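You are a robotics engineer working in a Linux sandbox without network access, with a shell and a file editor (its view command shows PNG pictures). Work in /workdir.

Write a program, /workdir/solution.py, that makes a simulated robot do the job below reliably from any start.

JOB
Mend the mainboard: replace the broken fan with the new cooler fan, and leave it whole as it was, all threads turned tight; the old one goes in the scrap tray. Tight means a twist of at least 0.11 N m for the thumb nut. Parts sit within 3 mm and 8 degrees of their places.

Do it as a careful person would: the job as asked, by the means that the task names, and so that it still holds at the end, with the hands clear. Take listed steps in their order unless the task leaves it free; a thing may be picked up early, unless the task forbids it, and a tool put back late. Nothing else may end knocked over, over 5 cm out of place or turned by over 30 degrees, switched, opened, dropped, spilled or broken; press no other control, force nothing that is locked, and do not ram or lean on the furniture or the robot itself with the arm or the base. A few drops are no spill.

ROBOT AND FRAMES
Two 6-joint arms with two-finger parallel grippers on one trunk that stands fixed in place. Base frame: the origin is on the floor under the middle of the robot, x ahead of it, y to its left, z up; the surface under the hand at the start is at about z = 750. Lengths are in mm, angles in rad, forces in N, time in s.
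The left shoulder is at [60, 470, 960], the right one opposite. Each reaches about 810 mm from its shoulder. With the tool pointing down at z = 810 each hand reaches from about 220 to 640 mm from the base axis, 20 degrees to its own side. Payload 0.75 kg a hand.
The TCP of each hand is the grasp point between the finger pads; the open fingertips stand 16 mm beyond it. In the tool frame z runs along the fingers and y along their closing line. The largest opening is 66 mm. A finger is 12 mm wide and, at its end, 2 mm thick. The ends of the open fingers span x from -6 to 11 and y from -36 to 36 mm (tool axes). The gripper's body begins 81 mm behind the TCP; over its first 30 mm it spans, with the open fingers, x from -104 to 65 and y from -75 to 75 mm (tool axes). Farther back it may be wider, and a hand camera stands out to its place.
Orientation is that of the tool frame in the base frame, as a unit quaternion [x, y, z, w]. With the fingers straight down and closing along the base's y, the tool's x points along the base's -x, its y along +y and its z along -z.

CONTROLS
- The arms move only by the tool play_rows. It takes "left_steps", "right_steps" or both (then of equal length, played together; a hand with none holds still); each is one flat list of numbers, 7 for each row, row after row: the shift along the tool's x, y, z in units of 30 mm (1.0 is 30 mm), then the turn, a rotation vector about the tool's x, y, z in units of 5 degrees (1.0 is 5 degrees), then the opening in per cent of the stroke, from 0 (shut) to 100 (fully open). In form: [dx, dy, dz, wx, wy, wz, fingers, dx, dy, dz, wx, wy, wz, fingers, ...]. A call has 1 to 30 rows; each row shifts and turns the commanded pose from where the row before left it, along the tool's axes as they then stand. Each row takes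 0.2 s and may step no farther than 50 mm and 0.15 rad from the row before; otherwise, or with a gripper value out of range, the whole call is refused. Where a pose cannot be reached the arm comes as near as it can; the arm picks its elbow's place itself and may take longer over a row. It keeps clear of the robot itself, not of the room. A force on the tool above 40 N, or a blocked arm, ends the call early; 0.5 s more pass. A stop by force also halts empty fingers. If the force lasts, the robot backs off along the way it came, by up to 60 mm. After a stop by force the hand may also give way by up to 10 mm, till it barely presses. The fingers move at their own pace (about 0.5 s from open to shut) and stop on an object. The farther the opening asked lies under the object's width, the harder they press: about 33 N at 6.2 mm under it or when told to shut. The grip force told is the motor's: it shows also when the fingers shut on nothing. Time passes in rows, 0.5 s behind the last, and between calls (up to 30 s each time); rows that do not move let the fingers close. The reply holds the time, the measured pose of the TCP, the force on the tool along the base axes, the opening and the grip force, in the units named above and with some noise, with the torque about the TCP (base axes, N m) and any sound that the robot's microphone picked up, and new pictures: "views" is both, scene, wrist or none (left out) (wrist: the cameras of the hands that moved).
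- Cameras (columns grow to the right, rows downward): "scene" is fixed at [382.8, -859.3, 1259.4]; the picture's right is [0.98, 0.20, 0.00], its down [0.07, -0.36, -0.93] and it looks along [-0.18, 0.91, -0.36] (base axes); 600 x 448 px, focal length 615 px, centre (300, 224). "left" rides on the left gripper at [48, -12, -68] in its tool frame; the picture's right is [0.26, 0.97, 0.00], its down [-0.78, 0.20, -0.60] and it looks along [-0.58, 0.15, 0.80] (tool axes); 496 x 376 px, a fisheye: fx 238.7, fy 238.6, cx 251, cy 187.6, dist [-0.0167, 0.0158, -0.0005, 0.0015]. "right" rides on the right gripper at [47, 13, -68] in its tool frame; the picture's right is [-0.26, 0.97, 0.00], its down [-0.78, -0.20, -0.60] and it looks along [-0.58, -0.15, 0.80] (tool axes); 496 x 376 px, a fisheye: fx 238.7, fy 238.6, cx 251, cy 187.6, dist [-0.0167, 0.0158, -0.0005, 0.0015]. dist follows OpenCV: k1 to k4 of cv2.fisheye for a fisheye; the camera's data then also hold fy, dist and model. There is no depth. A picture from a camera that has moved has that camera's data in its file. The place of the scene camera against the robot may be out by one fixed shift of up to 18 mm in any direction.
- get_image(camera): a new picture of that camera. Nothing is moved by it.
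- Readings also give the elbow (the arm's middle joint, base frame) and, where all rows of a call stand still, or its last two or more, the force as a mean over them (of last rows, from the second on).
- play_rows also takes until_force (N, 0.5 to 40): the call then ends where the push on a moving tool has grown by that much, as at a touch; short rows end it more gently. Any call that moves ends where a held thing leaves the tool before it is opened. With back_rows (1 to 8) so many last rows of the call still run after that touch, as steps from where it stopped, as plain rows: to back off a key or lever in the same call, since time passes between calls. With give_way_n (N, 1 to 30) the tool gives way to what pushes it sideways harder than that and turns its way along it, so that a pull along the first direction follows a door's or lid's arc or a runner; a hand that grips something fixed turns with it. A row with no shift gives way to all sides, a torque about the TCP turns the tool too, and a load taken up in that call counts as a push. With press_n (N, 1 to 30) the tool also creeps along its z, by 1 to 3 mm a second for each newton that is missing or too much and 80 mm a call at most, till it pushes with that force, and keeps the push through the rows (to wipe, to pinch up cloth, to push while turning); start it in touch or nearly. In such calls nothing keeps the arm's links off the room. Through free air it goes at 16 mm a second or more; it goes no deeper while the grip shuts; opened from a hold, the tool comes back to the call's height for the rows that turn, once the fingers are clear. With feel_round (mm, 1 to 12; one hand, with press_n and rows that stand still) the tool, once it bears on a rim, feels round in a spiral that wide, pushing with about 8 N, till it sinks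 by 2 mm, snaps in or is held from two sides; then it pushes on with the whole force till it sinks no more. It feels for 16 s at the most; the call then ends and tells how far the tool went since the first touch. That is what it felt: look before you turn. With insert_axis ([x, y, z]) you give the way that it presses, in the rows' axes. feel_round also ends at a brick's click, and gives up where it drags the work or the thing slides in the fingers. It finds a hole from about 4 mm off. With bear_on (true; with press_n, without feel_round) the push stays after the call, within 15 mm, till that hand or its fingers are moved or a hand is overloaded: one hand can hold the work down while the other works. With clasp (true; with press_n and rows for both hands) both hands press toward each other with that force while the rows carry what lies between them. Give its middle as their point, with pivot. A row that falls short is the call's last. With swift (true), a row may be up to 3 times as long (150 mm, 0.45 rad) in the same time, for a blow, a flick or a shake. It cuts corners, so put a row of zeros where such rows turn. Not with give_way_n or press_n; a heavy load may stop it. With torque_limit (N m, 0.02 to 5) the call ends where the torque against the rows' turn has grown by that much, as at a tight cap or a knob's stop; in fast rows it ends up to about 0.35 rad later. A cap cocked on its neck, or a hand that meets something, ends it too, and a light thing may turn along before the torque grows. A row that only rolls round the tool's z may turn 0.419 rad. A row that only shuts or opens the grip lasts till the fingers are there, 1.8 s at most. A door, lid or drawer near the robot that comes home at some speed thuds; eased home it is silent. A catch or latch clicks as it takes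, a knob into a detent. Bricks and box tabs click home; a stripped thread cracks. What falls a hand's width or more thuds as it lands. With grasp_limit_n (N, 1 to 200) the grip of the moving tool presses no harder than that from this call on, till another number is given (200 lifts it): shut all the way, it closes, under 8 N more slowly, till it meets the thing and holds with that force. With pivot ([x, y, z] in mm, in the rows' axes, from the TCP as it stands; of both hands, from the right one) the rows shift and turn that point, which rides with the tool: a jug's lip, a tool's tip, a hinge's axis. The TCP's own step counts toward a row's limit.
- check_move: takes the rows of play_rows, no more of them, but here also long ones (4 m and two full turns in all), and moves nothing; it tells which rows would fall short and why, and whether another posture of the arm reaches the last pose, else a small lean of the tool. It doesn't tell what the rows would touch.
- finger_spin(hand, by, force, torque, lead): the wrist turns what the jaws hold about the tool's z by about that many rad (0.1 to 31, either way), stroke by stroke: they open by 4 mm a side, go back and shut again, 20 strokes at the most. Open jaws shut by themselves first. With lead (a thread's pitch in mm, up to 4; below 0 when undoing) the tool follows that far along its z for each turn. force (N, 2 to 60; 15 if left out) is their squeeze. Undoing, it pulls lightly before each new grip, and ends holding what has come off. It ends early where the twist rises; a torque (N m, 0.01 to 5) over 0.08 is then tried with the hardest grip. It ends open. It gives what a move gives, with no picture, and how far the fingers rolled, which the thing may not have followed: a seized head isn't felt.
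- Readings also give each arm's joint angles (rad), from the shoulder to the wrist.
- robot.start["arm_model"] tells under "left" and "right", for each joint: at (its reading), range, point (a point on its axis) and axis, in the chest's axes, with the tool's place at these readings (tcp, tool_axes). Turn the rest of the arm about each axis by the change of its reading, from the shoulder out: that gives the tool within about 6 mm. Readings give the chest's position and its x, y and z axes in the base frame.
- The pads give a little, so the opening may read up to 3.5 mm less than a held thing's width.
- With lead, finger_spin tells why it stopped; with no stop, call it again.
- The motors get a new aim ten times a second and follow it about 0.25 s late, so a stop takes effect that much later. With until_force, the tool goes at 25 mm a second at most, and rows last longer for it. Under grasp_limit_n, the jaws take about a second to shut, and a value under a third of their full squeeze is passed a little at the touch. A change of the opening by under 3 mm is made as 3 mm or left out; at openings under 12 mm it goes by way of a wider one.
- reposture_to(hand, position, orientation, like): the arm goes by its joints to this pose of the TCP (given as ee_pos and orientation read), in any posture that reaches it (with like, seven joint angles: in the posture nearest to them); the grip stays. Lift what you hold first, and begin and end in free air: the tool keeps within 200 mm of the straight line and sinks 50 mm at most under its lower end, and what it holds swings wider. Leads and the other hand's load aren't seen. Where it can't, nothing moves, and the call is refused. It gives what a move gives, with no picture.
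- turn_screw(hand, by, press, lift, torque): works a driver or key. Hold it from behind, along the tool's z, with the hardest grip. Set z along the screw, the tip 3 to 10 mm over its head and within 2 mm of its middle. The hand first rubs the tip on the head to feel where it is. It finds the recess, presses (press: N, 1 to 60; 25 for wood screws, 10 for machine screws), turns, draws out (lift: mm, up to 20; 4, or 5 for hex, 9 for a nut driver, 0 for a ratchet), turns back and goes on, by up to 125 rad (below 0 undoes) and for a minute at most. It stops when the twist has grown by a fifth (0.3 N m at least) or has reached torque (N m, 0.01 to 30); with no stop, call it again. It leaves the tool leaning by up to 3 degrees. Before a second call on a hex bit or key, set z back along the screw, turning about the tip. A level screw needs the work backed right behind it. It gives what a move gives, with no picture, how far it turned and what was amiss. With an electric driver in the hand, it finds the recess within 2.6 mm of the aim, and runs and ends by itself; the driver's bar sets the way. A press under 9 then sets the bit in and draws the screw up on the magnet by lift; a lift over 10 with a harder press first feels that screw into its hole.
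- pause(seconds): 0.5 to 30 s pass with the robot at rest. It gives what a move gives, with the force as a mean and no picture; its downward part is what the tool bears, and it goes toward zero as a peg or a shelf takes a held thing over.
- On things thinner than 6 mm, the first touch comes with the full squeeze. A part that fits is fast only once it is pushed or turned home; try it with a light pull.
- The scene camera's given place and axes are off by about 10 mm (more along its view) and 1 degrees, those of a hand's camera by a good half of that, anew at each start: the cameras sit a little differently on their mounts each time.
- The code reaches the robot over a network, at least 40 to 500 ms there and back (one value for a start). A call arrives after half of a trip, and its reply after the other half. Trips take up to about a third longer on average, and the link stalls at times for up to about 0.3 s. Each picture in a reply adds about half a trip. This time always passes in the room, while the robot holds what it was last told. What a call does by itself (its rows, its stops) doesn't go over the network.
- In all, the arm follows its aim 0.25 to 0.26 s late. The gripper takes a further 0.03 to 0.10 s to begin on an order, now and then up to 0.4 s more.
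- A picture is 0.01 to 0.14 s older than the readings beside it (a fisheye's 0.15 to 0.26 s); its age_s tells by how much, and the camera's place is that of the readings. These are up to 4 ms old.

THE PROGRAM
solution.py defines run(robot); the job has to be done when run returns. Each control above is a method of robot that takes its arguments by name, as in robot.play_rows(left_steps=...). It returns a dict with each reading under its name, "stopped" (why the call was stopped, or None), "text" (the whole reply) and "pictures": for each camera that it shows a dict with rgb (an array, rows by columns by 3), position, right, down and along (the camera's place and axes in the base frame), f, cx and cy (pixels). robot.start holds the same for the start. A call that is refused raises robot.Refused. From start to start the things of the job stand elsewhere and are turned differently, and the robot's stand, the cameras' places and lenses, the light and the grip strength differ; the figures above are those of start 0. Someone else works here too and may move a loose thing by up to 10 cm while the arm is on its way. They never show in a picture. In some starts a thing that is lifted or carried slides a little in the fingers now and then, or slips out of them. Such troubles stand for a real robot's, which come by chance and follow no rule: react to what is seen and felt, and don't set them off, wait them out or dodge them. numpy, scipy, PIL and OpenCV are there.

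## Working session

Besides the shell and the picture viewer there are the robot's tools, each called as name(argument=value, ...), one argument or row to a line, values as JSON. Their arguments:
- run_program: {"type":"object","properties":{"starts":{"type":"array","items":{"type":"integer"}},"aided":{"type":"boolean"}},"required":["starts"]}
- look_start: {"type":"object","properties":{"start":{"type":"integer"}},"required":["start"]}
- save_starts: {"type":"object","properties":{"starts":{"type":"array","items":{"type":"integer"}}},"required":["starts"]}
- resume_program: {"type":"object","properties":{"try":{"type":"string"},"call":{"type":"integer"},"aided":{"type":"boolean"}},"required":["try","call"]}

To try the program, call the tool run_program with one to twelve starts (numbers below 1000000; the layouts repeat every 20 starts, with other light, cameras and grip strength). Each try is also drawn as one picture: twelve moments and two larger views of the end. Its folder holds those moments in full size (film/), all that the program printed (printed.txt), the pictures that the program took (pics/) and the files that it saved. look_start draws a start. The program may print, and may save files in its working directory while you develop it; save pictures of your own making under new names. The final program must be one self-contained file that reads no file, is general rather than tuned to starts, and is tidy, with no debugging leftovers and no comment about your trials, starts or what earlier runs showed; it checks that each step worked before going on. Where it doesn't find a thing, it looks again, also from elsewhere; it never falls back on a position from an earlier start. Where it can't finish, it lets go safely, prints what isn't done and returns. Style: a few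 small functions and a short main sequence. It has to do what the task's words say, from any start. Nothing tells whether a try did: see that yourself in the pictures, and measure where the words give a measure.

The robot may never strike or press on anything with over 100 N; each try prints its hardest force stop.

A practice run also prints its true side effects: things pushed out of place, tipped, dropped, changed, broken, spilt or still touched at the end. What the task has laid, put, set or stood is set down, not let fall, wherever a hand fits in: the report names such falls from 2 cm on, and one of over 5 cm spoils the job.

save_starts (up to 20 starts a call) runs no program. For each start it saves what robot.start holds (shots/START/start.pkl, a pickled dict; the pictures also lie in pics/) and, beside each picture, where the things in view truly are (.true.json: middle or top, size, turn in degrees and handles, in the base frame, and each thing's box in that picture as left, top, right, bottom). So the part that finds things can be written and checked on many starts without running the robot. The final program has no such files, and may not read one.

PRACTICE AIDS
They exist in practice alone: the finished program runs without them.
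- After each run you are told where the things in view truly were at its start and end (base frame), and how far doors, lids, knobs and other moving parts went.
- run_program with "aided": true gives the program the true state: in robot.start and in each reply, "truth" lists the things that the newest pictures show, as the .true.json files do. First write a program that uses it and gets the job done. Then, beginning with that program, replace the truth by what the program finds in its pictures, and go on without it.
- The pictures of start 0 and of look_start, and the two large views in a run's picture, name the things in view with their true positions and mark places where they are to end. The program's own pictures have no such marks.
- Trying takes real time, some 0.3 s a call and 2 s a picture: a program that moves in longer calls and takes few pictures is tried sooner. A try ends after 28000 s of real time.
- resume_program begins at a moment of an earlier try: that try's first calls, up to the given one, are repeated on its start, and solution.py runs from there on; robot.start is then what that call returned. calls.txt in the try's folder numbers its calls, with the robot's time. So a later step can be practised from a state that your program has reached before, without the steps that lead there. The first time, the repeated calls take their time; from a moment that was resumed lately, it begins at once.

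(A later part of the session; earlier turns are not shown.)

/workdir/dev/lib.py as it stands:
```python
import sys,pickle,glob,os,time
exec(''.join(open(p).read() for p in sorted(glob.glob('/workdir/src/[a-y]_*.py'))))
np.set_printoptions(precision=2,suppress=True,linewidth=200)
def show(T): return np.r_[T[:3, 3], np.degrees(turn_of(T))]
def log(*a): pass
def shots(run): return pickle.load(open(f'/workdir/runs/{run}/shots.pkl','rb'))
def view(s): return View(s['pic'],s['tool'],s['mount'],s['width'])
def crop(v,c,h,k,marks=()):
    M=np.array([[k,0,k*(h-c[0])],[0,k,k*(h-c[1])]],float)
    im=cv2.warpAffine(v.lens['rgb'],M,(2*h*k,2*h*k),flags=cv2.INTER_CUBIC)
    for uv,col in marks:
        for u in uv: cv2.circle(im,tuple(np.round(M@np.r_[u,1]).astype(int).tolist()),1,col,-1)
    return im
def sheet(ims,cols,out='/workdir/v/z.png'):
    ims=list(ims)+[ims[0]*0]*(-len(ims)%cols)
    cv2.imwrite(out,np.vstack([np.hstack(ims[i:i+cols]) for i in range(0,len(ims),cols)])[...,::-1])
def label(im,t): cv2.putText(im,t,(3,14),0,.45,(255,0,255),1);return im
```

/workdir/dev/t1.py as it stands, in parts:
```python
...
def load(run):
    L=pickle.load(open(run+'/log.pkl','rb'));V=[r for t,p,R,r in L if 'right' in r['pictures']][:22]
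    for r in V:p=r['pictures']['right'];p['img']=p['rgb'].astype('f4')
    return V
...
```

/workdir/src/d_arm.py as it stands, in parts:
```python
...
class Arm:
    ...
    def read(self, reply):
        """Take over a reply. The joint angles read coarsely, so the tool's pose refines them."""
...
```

```bash
cd /workdir; cat runs/013_start0/log.txt | head -80; cat shots/0/pics/000_scene.true.json | head -c 5000; ls shots/0 shots/0/pics
```

```text
sight [ 295.73 -162.51  922.29] 0.81 0 [-3.03 -3.2  -0.51  0.2   1.32 -0.3 ]
sight [ 249.14 -232.69  916.85] 0.84 0 [ 3.97 -0.49  0.17 -0.08  0.14 -0.47]
sight [ 283.97 -159.3   920.14] 0.92 0 [-4.38  1.98  0.7   0.09  0.11  0.12]
sight [ 278.5  -137.73  921.88] 0.86 0 [-0.84  0.65  0.43  0.15  0.56 -0.01]
sight [ 208.52 -164.33  922.24] 0.9 0 [ 1.5   0.78  0.41  0.18  0.14 -0.18]
sight [ 326.86 -218.25  926.38] 0.77 0 [-0.71  0.56 -0.03  0.13 -0.16 -0.01]
sight [ 303.52 -132.7   919.97] 0.8 0 [-0.18  0.09  0.01  0.04  0.35  0.02]
sight [ 312.16 -151.49  920.08] 0.81 0 [ 0.44 -0.9   0.08 -0.01  0.16  0.09]
cal [ 0.    0.12  0.09 -1.99 -1.19 -3.17] [-3.35  0.3  -0.55] [ 0.03 -0.03 -0.18] [ 294.42 -148.46  750.37    0.      0.      0.06] rms [0.92 0.38 0.32 0.4  0.75 0.16]
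nut above see 0.94 [-0.56 -0.95 -0.03 -0.04  0.4   0.01]
at 5 [-20.5   20.31 121.89] F [1.9, 3.5, -1.6] M [0.11, -0.16, -0.01] w 30.0 0.1 None t 76.1 56.16
stroke [-20.03  20.32 122.6 ] F [-1.1, -1.4, 4.2] M [0.14, -0.04, -0.08] w 17.0 16.1 None t 81.3 67.4
stroke [-19.75  20.58 122.76] F [-1.6, -2.7, 1.9] M [0.25, -0.05, -0.04] w 16.8 16.0 None t 89.5 82.63
stroke [-19.78  20.61 123.22] F [-2.4, -2.4, 0.1] M [0.23, -0.01, -0.12] w 17.2 12.2 None t 97.8 98.58
stroke [-19.54  20.8  123.48] F [0.3, 1.3, 1.9] M [0.1, 0.0, -0.04] w 16.8 12.7 None t 106.0 114.27
stroke [-19.7   20.5  123.78] F [0.7, 0.7, 3.7] M [-0.06, -0.04, 0.02] w 17.0 16.3 None t 114.4 130.12
stroke [-20.    20.23 123.73] F [-0.9, -0.1, 1.3] M [-0.05, -0.08, 0.04] w 16.8 12.2 None t 122.8 142.17
stroke [-19.57  20.06 124.65] F [-0.3, 0.1, 0.2] M [-0.06, 0.04, 0.02] w 17.2 12.2 None t 130.9 151.67
stroke [-19.09  20.5  124.8 ] F [1.0, 1.0, 0.2] M [-0.17, 0.04, 0.04] w 16.8 12.7 None t 139.3 162.43
lifted [-19.27  20.83 138.98] F [0.2, -0.2, -5.4] M [0.15, -0.01, -0.01] w 16.8 12.8 None t 140.9 164.77
nut held see 0.87 [-0.41  0.92  0.25  0.12  0.36  0.31]
nut held see 0.95 [ 1.17 -0.06 -0.01  0.28  0.17  0.12]
down [ -36.   -134.63   18.36] F [5.1, 4.2, -3.9] M [-0.12, 0.09, 0.07] w 16.8 12.4 None t 161.7 184.9
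[('thumb nut', [256.0, -280.0, 756.0], 46.0, 0), ('thumb nut', [307.0, -164.0, 860.0], -89.0, 0)]
nut above see 0.9 [-0.29  0.08  0.11  0.2   0.03 -0.12]
at 8 [ 20.55 -20.18 122.39] F [3.3, 2.7, -2.2] M [0.1, -0.06, 0.0] w 28.8 0.2 None t 180.7 198.87
stroke [ 20.4  -20.18 123.45] F [2.2, 1.6, 0.1] M [-0.19, 0.16, -0.04] w 16.8 13.0 None t 186.0 212.69
stroke [ 19.67 -20.55 124.32] F [-4.1, -3.9, -0.1] M [0.2, -0.06, -0.11] w 16.8 15.3 None t 194.6 230.86
stroke [ 21.11 -19.86 125.02] F [1.2, 0.8, -0.6] M [-0.09, 0.0, 0.02] w 17.0 15.9 None t 202.9 246.31
stroke [ 20.96 -19.93 125.73] F [0.2, -0.1, 1.7] M [-0.26, 0.03, 0.04] w 16.8 12.4 None t 210.9 260.2
stroke [ 21.58 -19.64 126.3 ] F [0.6, 0.9, -0.2] M [-0.13, 0.01, 0.03] w 16.8 16.9 None t 219.3 274.37
stroke [ 20.16 -20.46 127.03] F [-0.3, -1.0, 2.8] M [-0.16, 0.17, -0.06] w 16.8 15.2 None t 227.4 288.05
stroke [ 20.43 -20.29 127.82] F [-1.3, -1.9, 1.3] M [0.02, 0.08, -0.06] w 17.0 16.0 None t 235.5 300.44
stroke [ 20.95 -19.98 128.4 ] F [0.1, -0.8, 0.1] M [0.01, -0.12, 0.04] w 16.8 15.8 None t 243.9 314.38
lifted [ 20.54 -20.37 143.16] F [0.7, 0.1, -4.7] M [0.1, -0.16, 0.03] w 16.8 16.3 None t 245.5 316.82
nut held see 0.9 [-0.7  -0.43 -0.17  0.1   0.24  0.06]
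nut held see 0.94 [ 0.76 -0.67  0.05  0.06  0.19  0.01]
down [   2.99 -133.15   17.81] F [1.3, -0.1, 12.8] M [-0.18, 0.15, 0.09] w 16.8 16.0 None t 274.2 348.1
[('thumb nut', [256.0, -280.0, 756.0], 46.0, 0), ('thumb nut', [295.0, -279.0, 756.0], 15.0, 0)]
spacer above see 0.95 [ 0.17  0.96 -0.01  0.12  0.08  0.07]
at 5 [-19.73  20.09 112.6 ] F [-0.5, -0.8, -2.7] M [-0.03, 0.07, -0.03] w 26.7 0.1 None t 289.1 360.23
shut [-19.91  20.08 112.5 ] F [1.2, 2.7, 2.6] M [-0.2, 0.05, 0.0] w 12.4 12.0 None t 291.1 365.27
spacer gripped see 0.93 [-0.15  0.03  0.34  0.16  0.01  0.03]
lifted [-22.57  19.28 136.16] F [0.8, 1.0, -4.9] M [0.19, -0.07, 0.02] w 12.2 15.5 None t 294.3 375.64
spacer held see 0.94 [ 0.39 -0.08  0.22  0.23 -0.02 -0.03]
down [  44.58 -136.41   18.12] F [1.9, 1.5, 3.0] M [-0.1, 0.09, 0.04] w 12.2 15.8 None t 302.3 384.54
[('brass spacer', [335.0, -281.0, 755.0], -90.0, 0), ('brass spacer', [307.0, -164.0, 849.0], -89.0, 0)]
spacer above see 0.9 [-1.   -0.86  0.02  0.    0.19 -0.03]
at 10 [ 20.04 -19.44 111.71] F [5.2, 5.1, -1.2] M [-0.15, 0.03, 0.06] w 27.1 0.1 None t 321.9 404.38
shut [ 20.27 -19.18 111.76] F [-2.2, -3.5, 0.5] M [0.08, -0.03, -0.06] w 12.4 12.0 None t 323.8 406.03
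spacer gripped see 0.94 [ 0.27  0.55 -0.04  0.04  0.1   0.04]
lifted [ 19.21 -20.93 133.19] F [0.7, -0.1, -5.8] M [0.09, -0.16, 0.03] w 12.2 16.6 None t 326.9 414.04
spacer held see 0.94 [ 0.88  0.45  0.04  0.2  -0.08  0.  ]
down [  83.66 -136.24   17.62] F [-5.6, -4.3, 2.0] M [0.15, -0.13, -0.05] w 12.2 16.0 None t 335.9 424.07
[('brass spacer', [335.0, -281.0, 755.0], -90.0, 0), ('brass spacer', [375.0, -280.0, 755.0], -90.0, 0)]
grille above see 0.94 [ 0.09 -0.17  0.16  0.17 -0.01  0.  ]
at 4 [ -0.33  -0.22 103.95] F [1.1, 2.5, -4.8] M [0.15, -0.14, 0.02] w 65.9 0.1 None t 349.6 434.68
shut [ -0.4   -0.23 103.33] F [4.1, 5.3, 2.0] M [-0.28, 0.11, 0.03] w 49.4 12.9 None t 351.4 439.19
grille gripped see 0.97 [-0.66 -0.27  0.12  0.1   0.22  0.06]
lifted [ -1.09  -1.81 133.76] F [0.1, 0.3, -5.8] M [0.16, -0.09, -0.02] w 49.4 13.1 None t 354.6 446.71
grille held see 0.9 [-0.32 -0.45  0.19  0.05  0.08 -0.01]
[('mainboard', [287.0, -145.0, 805.0], -89.0, 0), ('fan grille', [287.0, -146.0, 871.0], -89.0, 0)]
down [ -41.55 -198.59   17.13] F [5.2, 1.8, -5.4] M [0.04, -0.01, -0.05] w 49.4 13.2 None t 364.0 455.7
[('fan grille', [250.0, -345.0, 754.0], -90.0, 0)]
filter above see 0.94 [ 0.57  0.85  0.13  0.13  0.01 -0.02]
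at 11 [ 0.07 -0.06 94.9 ] F [-3.6, -6.2, 1.0] M [0.05, 0.06, -0.03] w 64.3 0.1 None t 386.0 471.46
shut [ 0.36  0.26 94.92] F [1.1, 2.9, 0.6] M [-0.19, 0.12, 0.07] w 49.4 12.8 None t 387.8 473.95
filter gripped see 0.96 [-0.39 -0.48  0.2  -0.    0.15 -0.05]
lifted [ -0.74  -0.84 135.09] F [0.9, 0.2, -5.4] M [0.17, -0.06, 0.01] w 49.4 13.0 None t 391.6 480.65
filter held see 0.91 [ 0.19 -0.11  0.09  0.11  0.11 -0.03]
[('mainboard', [287.0, -145.0, 805.0], -89.0, 0), ('dust filter', [286.0, -145.0, 872.0], -89.0, 0)]
down [  34.81 -199.95   17.36] F [1.8, 0.7, 3.6] M [-0.07, 0.2, -0.01] w 49.4 12.9 None t 400.1 489.49
[('dust filter', [326.0, -345.0, 754.0], -90.0, 0)]
duct above see 0.94 [-0.19 -0.26  0.1   0.01  0.03  0.06]
at 5 [-0.32  0.4  81.39] F [1.3, 2.1, -3.5] M [-0.13, 0.2, -0.04] w 64.3 0.1 None t 416.3 501.47
shut [-0.89  0.75 81.42] F [1.6, 3.6, 0.6] M [-0.13, 0.03, 0.05] w 49.4 12.5 None t 418.1 502.41
duct gripped see 0.95 [-0.17  0.39  0.23  0.01  0.24 -0.04]
lifted [ -2.38  -1.38 133.94] F [0.6, -0.5, -4.8] M [0.15, -0.11, 0.01] w 49.4 12.2 None t 422.6 508.02
duct held see 0.91 [ 0.26 -0.07  0.38  0.13  0.08  0.05]
[('mainboard', [287.0, -145.0, 805.0], -89.0, 0), ('air duct', [285.0, -146.0, 873.0], -89.0, 0)]
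{"time_s": 0.0, "things": [{"name": "mainboard", "centre": [288.0, -144.0, 805.0], "size": [200.0, 190.0, 111.0], "yaw": -90.0, "tilt": 0, "foot_top_z": [750.0, 861.0], "box": [235, 331, 388, 432]}, {"name": "cooler fan", "centre": [345.0, 142.0, 757.0], "size": [50.0, 50.0, 15.0], "yaw": -86.0, "tilt": 0, "foot_top_z": [750.0, 765.0], "box": [359, 276, 380, 296]}, {"name": "air duct", "centre": [288.0, -144.0, 820.0], "size": [50.0, 50.0, 14.0], "yaw": -90.0, "tilt": 0, "foot_top_z": [813.0, 827.0], "box": [299, 326, 340, 352]}, {"name": "dust filter", "centre": [288.0, -144.0, 831.0], "size": [50.0, 50.0, 9.0], "yaw": -90.0, "tilt": 0, "foot_top_z": [827.0, 836.0], "box": [299, 319, 340, 343]}, {"name": "fan grille", "centre": [288.0, -144.0, 840.0], "size": [50.0, 50.0, 8.0], "yaw": -90.0, "tilt": 0, "foot_top_z": [836.0, 844.0], "box": [299, 311, 339, 337]}, {"name": "brass spacer", "centre": [268.0, -124.0, 849.0], "size": [13.0, 13.0, 10.0], "yaw": -90.0, "tilt": 0, "foot_top_z": [844.0, 854.0], "box": [303, 307, 312, 315]}, {"name": "brass spacer", "centre": [308.0, -164.0, 849.0], "size": [13.0, 13.0, 10.0], "yaw": -90.0, "tilt": 0, "foot_top_z": [844.0, 854.0], "box": [328, 325, 338, 333]}, {"name": "thumb nut", "centre": [268.0, -124.0, 860.0], "size": [18.0, 18.0, 12.0], "yaw": -90.0, "tilt": 0, "foot_top_z": [854.0, 866.0], "box": [301, 295, 314, 309]}, {"name": "thumb nut", "centre": [308.0, -164.0, 860.0], "size": [18.0, 18.0, 12.0], "yaw": -90.0, "tilt": 0, "foot_top_z": [854.0, 866.0], "box": [326, 312, 340, 326]}, {"name": "broken fan", "centre": [288.0, -144.0, 805.0], "size": [50.0, 50.0, 15.0], "yaw": -90.0, "tilt": 0, "foot_top_z": [798.0, 813.0], "box": [299, 338, 339, 362]}, {"name": "scrap", "top": [265.0, 242.0, 754.0], "size": [124.0, 114.0], "yaw":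 133.0}, {"name": "hard drive", "centre": [492.0, -35.0, 760.0], "size": [102.0, 147.0, 20.0], "yaw": -88.0, "tilt": 0, "foot_top_z": [750.0, 770.0], "box": [413, 320, 520, 374]}, {"name": "cross screwdriver", "centre": [435.0, -455.0, 765.0], "size": [204.0, 34.0, 31.0], "yaw": -86.0, "tilt": 0, "foot_top_z": [750.0, 781.0], "handles": [[431.0, -399.0, 765.0]]}, {"name": "usb stick", "centre": [500.0, -470.0, 754.0], "size": [58.0, 18.0, 9.0], "yaw": -80.0, "tilt": 0, "foot_top_z": [750.0, 759.0]}, {"name": "dock erase button", "centre": [559.0, -475.0, 777.0], "handles": [[559.0, -475.0, 778.0]], "moves": "slides", "axis": [0.0, 0.0, -1.0], "now": -0.0, "shut_open": [0.0, 2.0]}, {"name": "patch lead", "centre": [502.0, 159.0, 753.0], "corners": [[551.0, 60.0, 756.0], [518.0, 231.0, 753.0], [466.0, 224.0, 753.0], [508.0, 67.0, 753.0]], "top_z": 756.0, "box": [446, 271, 496, 321]}]}shots/0:
pics
start.pkl

shots/0/pics:
000_left.json
000_left.png
000_left.true.json
000_right.json
000_right.png
000_right.true.json
000_scene.json
000_scene.png
000_scene.true.json
```

View /workdir/start0/pics/000_scene.png

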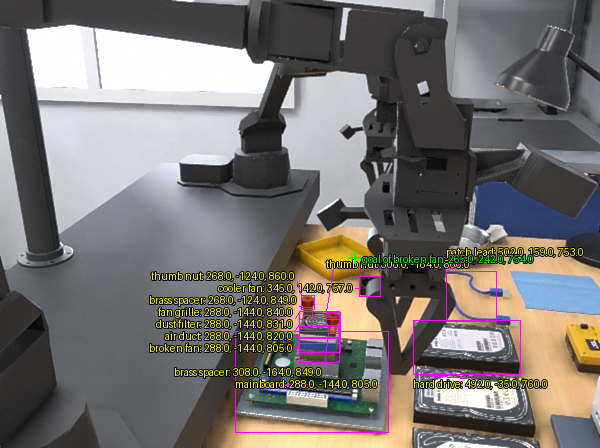

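View /workdir/runs/013_start0/film.png

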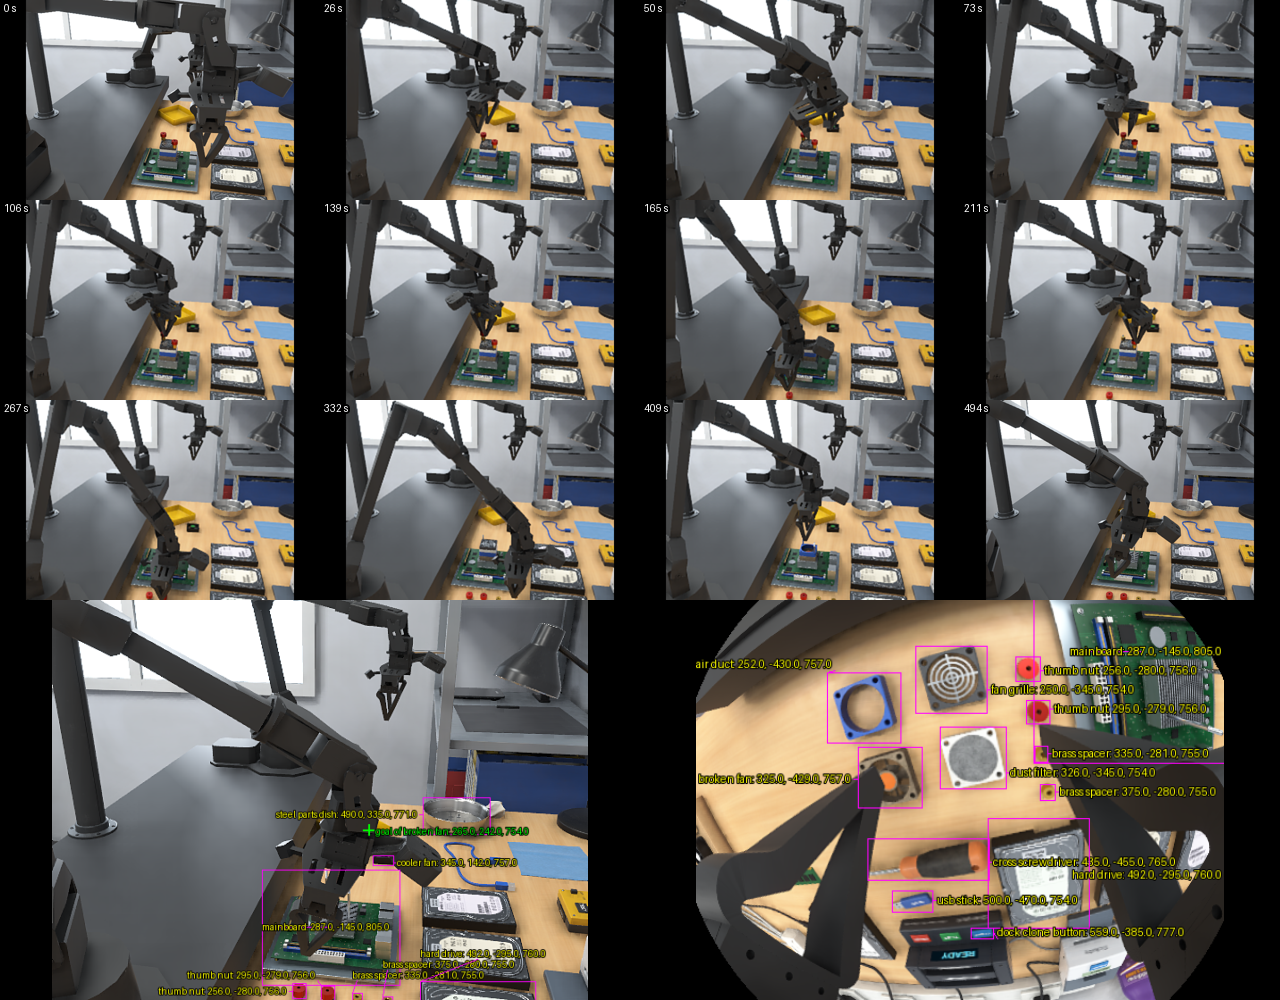

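```bash
cd /workdir && cat > dev/lay.py <<'E'
import json,glob,numpy as np,cv2
ims=[]
for s in range(20):
    things={}
    for c in ('scene','left','right'):
        for t in json.load(open(f'shots/{s}/pics/000_{c}.true.json'))['things']:
            things[(t['name'],str(t.get('centre',t.get('top'))))]=t
    im=np.full((330,520,3),255,'u1')
    P=lambda x,y:(int(260-y*.4),int(330-(x-100)*.45))
    out=[]
    for (n,_),t in things.items():
        c=t.get('centre',t.get('top'))
        if n in('mainboard','cooler fan','scrap'): out.append((n[:4],[int(v) for v in c[:2]],t['yaw']))
        if n in('air duct','dust filter','fan grille','brass spacer','thumb nut','broken fan'):continue
        col=(0,0,255) if n in('mainboard','cooler fan','scrap') else (0,0,0)
        if 'size' in t:
            a=np.radians(t['yaw']);u=np.array([np.cos(a),np.sin(a)]);v=np.array([-u[1],u[0]])
            pts=[P(*(np.array(c[:2])+i*u*t['size'][0]/2+j*v*t['size'][1]/2)) for i,j in((1,1),(1,-1),(-1,-1),(-1,1))]
            cv2.polylines(im,[np.array(pts)],True,col,1)
        elif 'corners' in t: cv2.polylines(im,[np.array([P(*p[:2]) for p in t['corners']])],True,col,1)
        cv2.putText(im,n[:9],P(*c[:2]),0,.3,col,1)
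    for y in(470,-470): cv2.ellipse(im,P(60,y),(int(590*.4),int(590*.45)),0,0,360,(0,160,0),1)
    cv2.putText(im,str(s),(5,20),0,.6,(255,0,0),2);cv2.rectangle(im,(0,0),(519,329),(0,0,0),1)
    ims.append(im);print(s,sorted(out))
cv2.imwrite('v/z.png',np.vstack([np.hstack(ims[i:i+4]) for i in range(0,20,4)]))
E
python3 dev/lay.py
```

```text
0 [('cool', [345, 142], -86.0), ('main', [288, -144], -90.0), ('scra', [265, 242], 133.0)]
1 [('cool', [387, 30], -86.0), ('main', [326, -135], -95.0), ('scra', [340, 185], -92.0)]
2 [('cool', [399, 84], -80.0), ('main', [394, -153], -89.0), ('scra', [403, 200], -158.0)]
3 [('cool', [351, 83], -87.0), ('main', [293, -142], -86.0), ('scra', [290, 235], -92.0)]
4 [('cool', [397, 113], -87.0), ('main', [326, -158], -108.0), ('scra', [316, 245], 124.0)]
5 [('cool', [406, -118], -76.0), ('main', [396, -343], -96.0), ('scra', [413, 64], 71.0)]
6 [('cool', [427, 89], -80.0), ('main', [381, -109], -76.0), ('scra', [432, 186], 82.0)]
7 [('cool', [367, 8], -79.0), ('main', [325, -176], -83.0), ('scra', [340, 135], -92.0)]
8 [('cool', [370, 5], -82.0), ('main', [322, -256], -107.0), ('scra', [352, 93], -167.0)]
9 [('cool', [420, 58], -85.0), ('main', [385, -126], -96.0), ('scra', [390, 235], -92.0)]
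10 [('cool', [504, -41], -83.0), ('main', [450, -266], -88.0), ('scra', [440, 135], -92.0)]
11 [('cool', [363, 71], -81.0), ('main', [328, -119], -81.0), ('scra', [340, 185], -92.0)]
12 [('cool', [404, 54], -79.0), ('main', [381, -184], -89.0), ('scra', [390, 185], -92.0)]
13 [('cool', [415, 64], -78.0), ('main', [374, -131], -89.0), ('scra', [390, 235], -92.0)]
14 [('cool', [370, 155], -82.0), ('main', [331, -149], -103.0), ('scra', [345, 249], -172.0)]
15 [('cool', [372, -90], -89.0), ('main', [297, -286], -87.0), ('scra', [314, 104], -2.0)]
16 [('cool', [370, 105], -82.0), ('main', [340, -144], -102.0), ('scra', [345, 217], -49.0)]
17 [('cool', [390, -45], -86.0), ('main', [346, -263], -84.0), ('scra', [340, 135], -92.0)]
18 [('cool', [370, 55], -82.0), ('main', [338, -153], -79.0), ('scra', [340, 185], -92.0)]
19 [('cool', [432, 14], -85.0), ('main', [388, -135], -86.0), ('scra', [390, 135], -92.0)]
```

View /workdir/v/z.png

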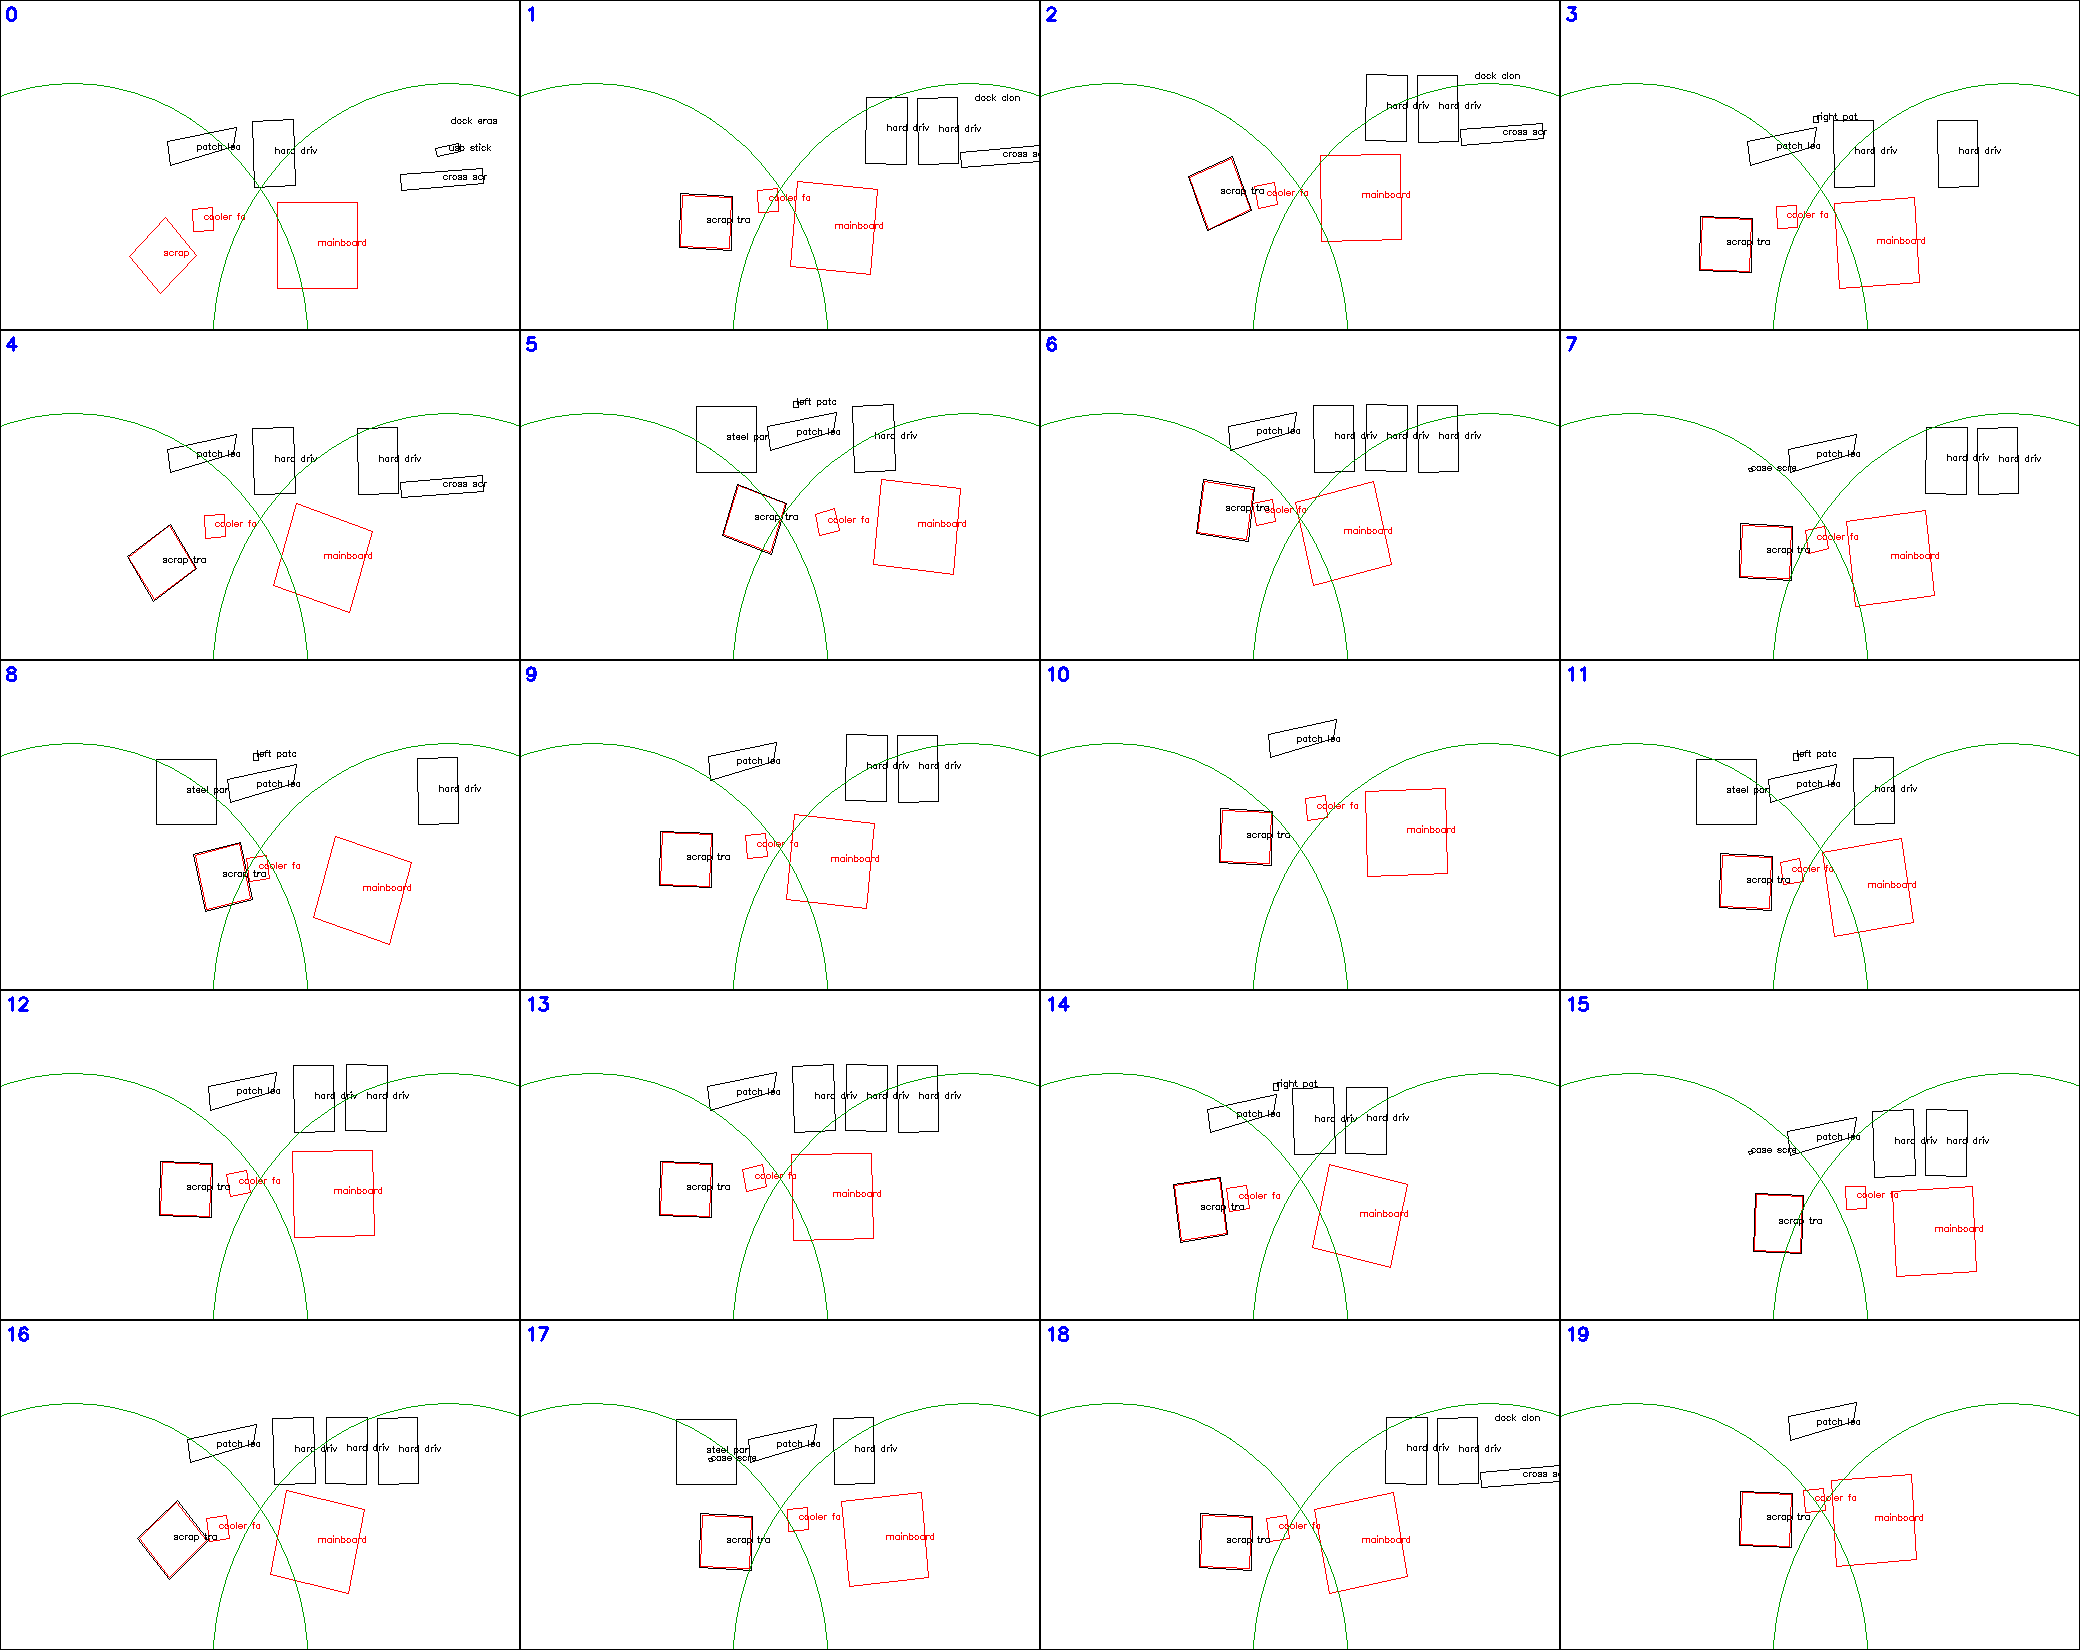

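```bash
cd /workdir && cat dev/m1.py; tail -30 runs/013_start0/log.txt; tail -5 runs/013_start0/calls.txt | cut -c1-200; ls runs/013_start0; cat > dev/s1.py <<'E'
exec(open('/workdir/dev/lib.py').read())
ims=[]
for run in ('013_start0','013_start21','013_start25'):
    S=shots(run)
    for tag in ('all','grille on table','spacer on table','broken held'):
        s=[s for s in S if s['tag']==tag][-1]
        ims.append(label(s['pic']['rgb'].copy(),run[-7:]+tag))
sheet(ims,4)
E
python3 dev/s1.py
```

```text
exec(open('/workdir/dev/lib.py').read())
H=dict(nut=12,spacer=10,grille=8,filter=9,duct=14,broken=15)
def shape(n,d):
    h=H[n]
    if n in('nut','spacer'):
        return np.vstack([disc(0,0,d[0],0,h,ANY,1.),disc(0,0,d[1],h,h,ANY,.7),disc(0,0,d[0],h,np.nan,ANY,1.)])
    return np.vstack([prism(0,0,d[0],d[0],d[1],0,h,ANY,2),disc(0,0,d[3],h,h,ANY,3)]+[disc(x,y,d[2],h,h,DARK,1.) for x in(-20,20) for y in(-20,20)])
D=dict(nut=[9,2.05],spacer=[6.5,2.55],grille=[25,4,2.55,23],filter=[25,4,2.55,23],duct=[25,4,2.55,23],broken=[25,4,2.55,23])
FOOT=dict(spacer=93.6,grille=85.6,filter=76.6,duct=62.6,broken=47.6)
if __name__=='__main__':
  ims=[]
  for n in H:
    V=[]
    for run in ('013_start0','013_start21','013_start25'):
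        for s in shots(run):
            if s['tag'].split()[0]!=n or s['tag'].endswith('above'):continue
            v=view(s);T=v.tool@pose((0,0,(48.5 if 'on table' in s['tag'] else 18.5)),(0,np.pi,0))
            V.append([v,T,s,run])
    d=np.array(D[n],float)
    for it in range(3):
        R=[]
        for e in V:
            v,T=e[:2];clear=v.without([],np.ones_like(v.clear))
            sp=[3,3,3,.02,.05,.03] if len(d)>2 else [3,3,3,.005,.02,1e-4]
            e[1],sh=v.fit(T,shape(n,d),sp,(10,7,5,3,2,1.5) if it==0 else (2,1.5),clear);e[2]['share']=sh
            S=shape(n,d);P,uv,ac,_=v.edges(e[1],S,1.5,clear)
            r=((v.pixels(apply(e[1],P))-uv)*ac).sum(1);k=norm(v.pixels(apply(e[1],P+[.1,0,0]))-v.pixels(apply(e[1],P)),axis=1)*10
            R.append(np.c_[P,-r/k])
        R=np.vstack(R);rad=np.hypot(R[:,0],R[:,1]);hole=np.hypot(abs(R[:,0])-20,abs(R[:,1])-20)<3
        if len(d)>2:
            g=[(np.maximum(abs(R[:,0]),abs(R[:,1]))>d[0]-.01),(abs(R[:,:2]).min(1)>22)&~hole,hole,abs(rad-d[3])<.01]
        else: g=[(rad>4),rad<4,(rad>4)&(R[:,2]==0)]
        m=np.array([np.median(R[x,3]) for x in g]);print(n,d,m)
        if len(d)>2: d+=[m[0],m[1]/.35,-m[2]*-1,m[3]]*np.array([-1,1,-1,-1])*0
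    for v,T,s,run in V:
        b=s.get('board');t=show(inv(v.tool)@T@pose(turn=(0,np.pi,0)))
        if run=='013_start0' or 'gripped' in s['tag']:print('  ',run[-2:],s['tag'],'%.2f'%s['share'],t,show(inv(b)@T) if 'gripped' in s['tag'] else T[2,3].round(1) if 'on t' in s['tag'] else '')
    for e in (V[-2],V[-3]):
        v,T=e[:2];P,uv,ac,_=v.edges(T,shape(n,d),1.5,v.clear*0+1);k=2 if len(d)>2 else 5
        ims.append(crop(v,v.pixels(apply(T,[0,0,5])),190//k,k,[(v.pixels(apply(T,P)),(0,255,0))]))
  sheet(ims,4)
filter above see 0.94 [ 0.57  0.85  0.13  0.13  0.01 -0.02]
at 11 [ 0.07 -0.06 94.9 ] F [-3.6, -6.2, 1.0] M [0.05, 0.06, -0.03] w 64.3 0.1 None t 386.0 471.46
shut [ 0.36  0.26 94.92] F [1.1, 2.9, 0.6] M [-0.19, 0.12, 0.07] w 49.4 12.8 None t 387.8 473.95
filter gripped see 0.96 [-0.39 -0.48  0.2  -0.    0.15 -0.05]
lifted [ -0.74  -0.84 135.09] F [0.9, 0.2, -5.4] M [0.17, -0.06, 0.01] w 49.4 13.0 None t 391.6 480.65
filter held see 0.91 [ 0.19 -0.11  0.09  0.11  0.11 -0.03]
[('mainboard', [287.0, -145.0, 805.0], -89.0, 0), ('dust filter', [286.0, -145.0, 872.0], -89.0, 0)]
down [  34.81 -199.95   17.36] F [1.8, 0.7, 3.6] M [-0.07, 0.2, -0.01] w 49.4 12.9 None t 400.1 489.49
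[('dust filter', [326.0, -345.0, 754.0], -90.0, 0)]
duct above see 0.94 [-0.19 -0.26  0.1   0.01  0.03  0.06]
at 5 [-0.32  0.4  81.39] F [1.3, 2.1, -3.5] M [-0.13, 0.2, -0.04] w 64.3 0.1 None t 416.3 501.47
shut [-0.89  0.75 81.42] F [1.6, 3.6, 0.6] M [-0.13, 0.03, 0.05] w 49.4 12.5 None t 418.1 502.41
duct gripped see 0.95 [-0.17  0.39  0.23  0.01  0.24 -0.04]
lifted [ -2.38  -1.38 133.94] F [0.6, -0.5, -4.8] M [0.15, -0.11, 0.01] w 49.4 12.2 None t 422.6 508.02
duct held see 0.91 [ 0.26 -0.07  0.38  0.13  0.08  0.05]
[('mainboard', [287.0, -145.0, 805.0], -89.0, 0), ('air duct', [285.0, -146.0, 873.0], -89.0, 0)]
down [ -42.28 -283.79   17.55] F [3.5, 1.0, -4.0] M [0.05, 0.07, -0.02] w 49.4 12.3 None t 434.0 519.91
[('air duct', [252.0, -430.0, 757.0], -90.0, 0)]
broken above see 0.95 [-0.09 -0.44  0.27 -0.01  0.11 -0.03]
at 9 [ 0.38 -0.27 66.38] F [-4.6, -5.9, 1.4] M [-0.14, 0.11, -0.01] w 64.3 0.1 None t 456.2 532.94
shut [ 1.02  0.06 66.19] F [1.6, 3.0, 0.2] M [0.16, -0.16, 0.04] w 49.4 13.0 None t 457.9 533.9
broken gripped see 0.88 [-0.06  0.59  0.36  0.06  0.08  0.05]
lifted [ -0.21  -1.78 134.72] F [0.4, -0.4, -6.7] M [0.11, -0.12, -0.02] w 49.4 12.4 None t 463.2 538.95
broken held see 0.9 [ 0.06 -0.32  0.17  0.1   0.03 -0.07]
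[('mainboard', [287.0, -145.0, 805.0], -89.0, 0), ('broken fan', [286.0, -146.0, 875.0], -89.0, 0)]
down [  33.61 -284.13   17.59] F [1.6, 0.6, -4.6] M [0.03, -0.18, 0.02] w 49.4 12.0 None t 476.0 551.77
[('broken fan', [325.0, -429.0, 757.0], -90.0, 0)]
empty see 0.93 [0.23 0.32 0.26 0.16 0.06 0.02]
empty see 0.91 [ 0.2   0.67  0.3   0.21  0.09 -0.01]
saved end t 494.0
257 486.7 s play_rows
258 488.2 s play_rows
259 489.0 s play_rows
260 493.2 s play_rows
261 494.0 s play_rows
calls.txt
end.pkl
film
film.png
log.txt
pics
printed.txt
shots.pkl
solution.py
```

View /workdir/v/z.png

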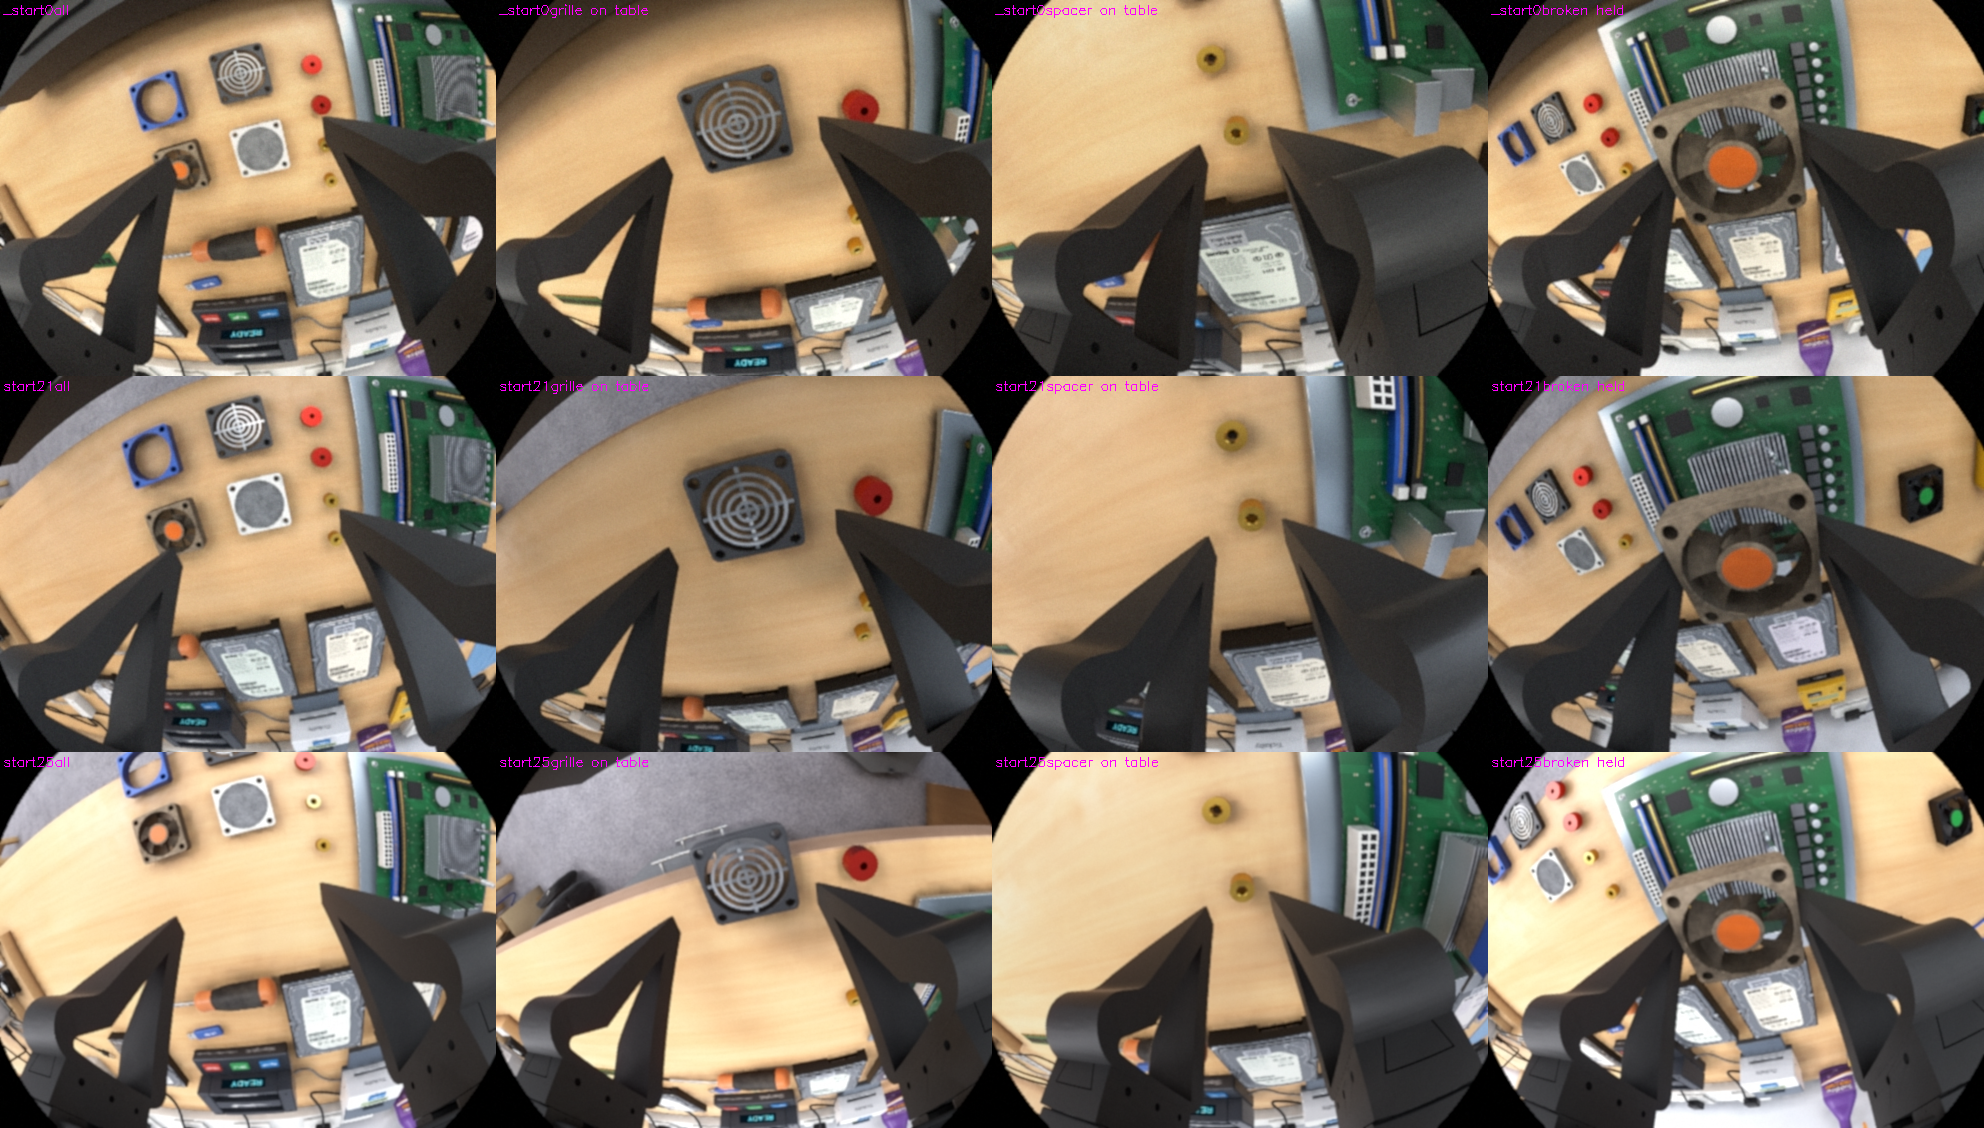

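```bash
cd /workdir && ls runs/005_start25/pics | head -40; cat > dev/s2.py <<'E'
import cv2,numpy as np
ims=[cv2.imread(f'/workdir/shots/{s}/pics/000_left.png') for s in (0,1,2,3,5,6,8,10,12,14,16,19)]
cv2.imwrite('/workdir/v/z.png',np.vstack([np.hstack(ims[i:i+4]) for i in range(0,12,4)]))
E
python3 dev/s2.py
```

```text
000_left.json
000_left.png
000_right.json
000_right.png
000_scene.json
000_scene.png
005_right.json
005_right.png
008_right.json
008_right.png
011_right.json
011_right.png
014_right.json
014_right.png
017_right.json
017_right.png
020_right.json
020_right.png
025_right.json
025_right.png
028_right.json
028_right.png
031_right.json
031_right.png
037_left.json
037_left.png
039_left.json
039_left.png
042_left.json
042_left.png
045_left.json
045_left.png
049_left.json
049_left.png
053_left.json
053_left.png
056_left.json
056_left.png
059_left.json
059_left.png
```

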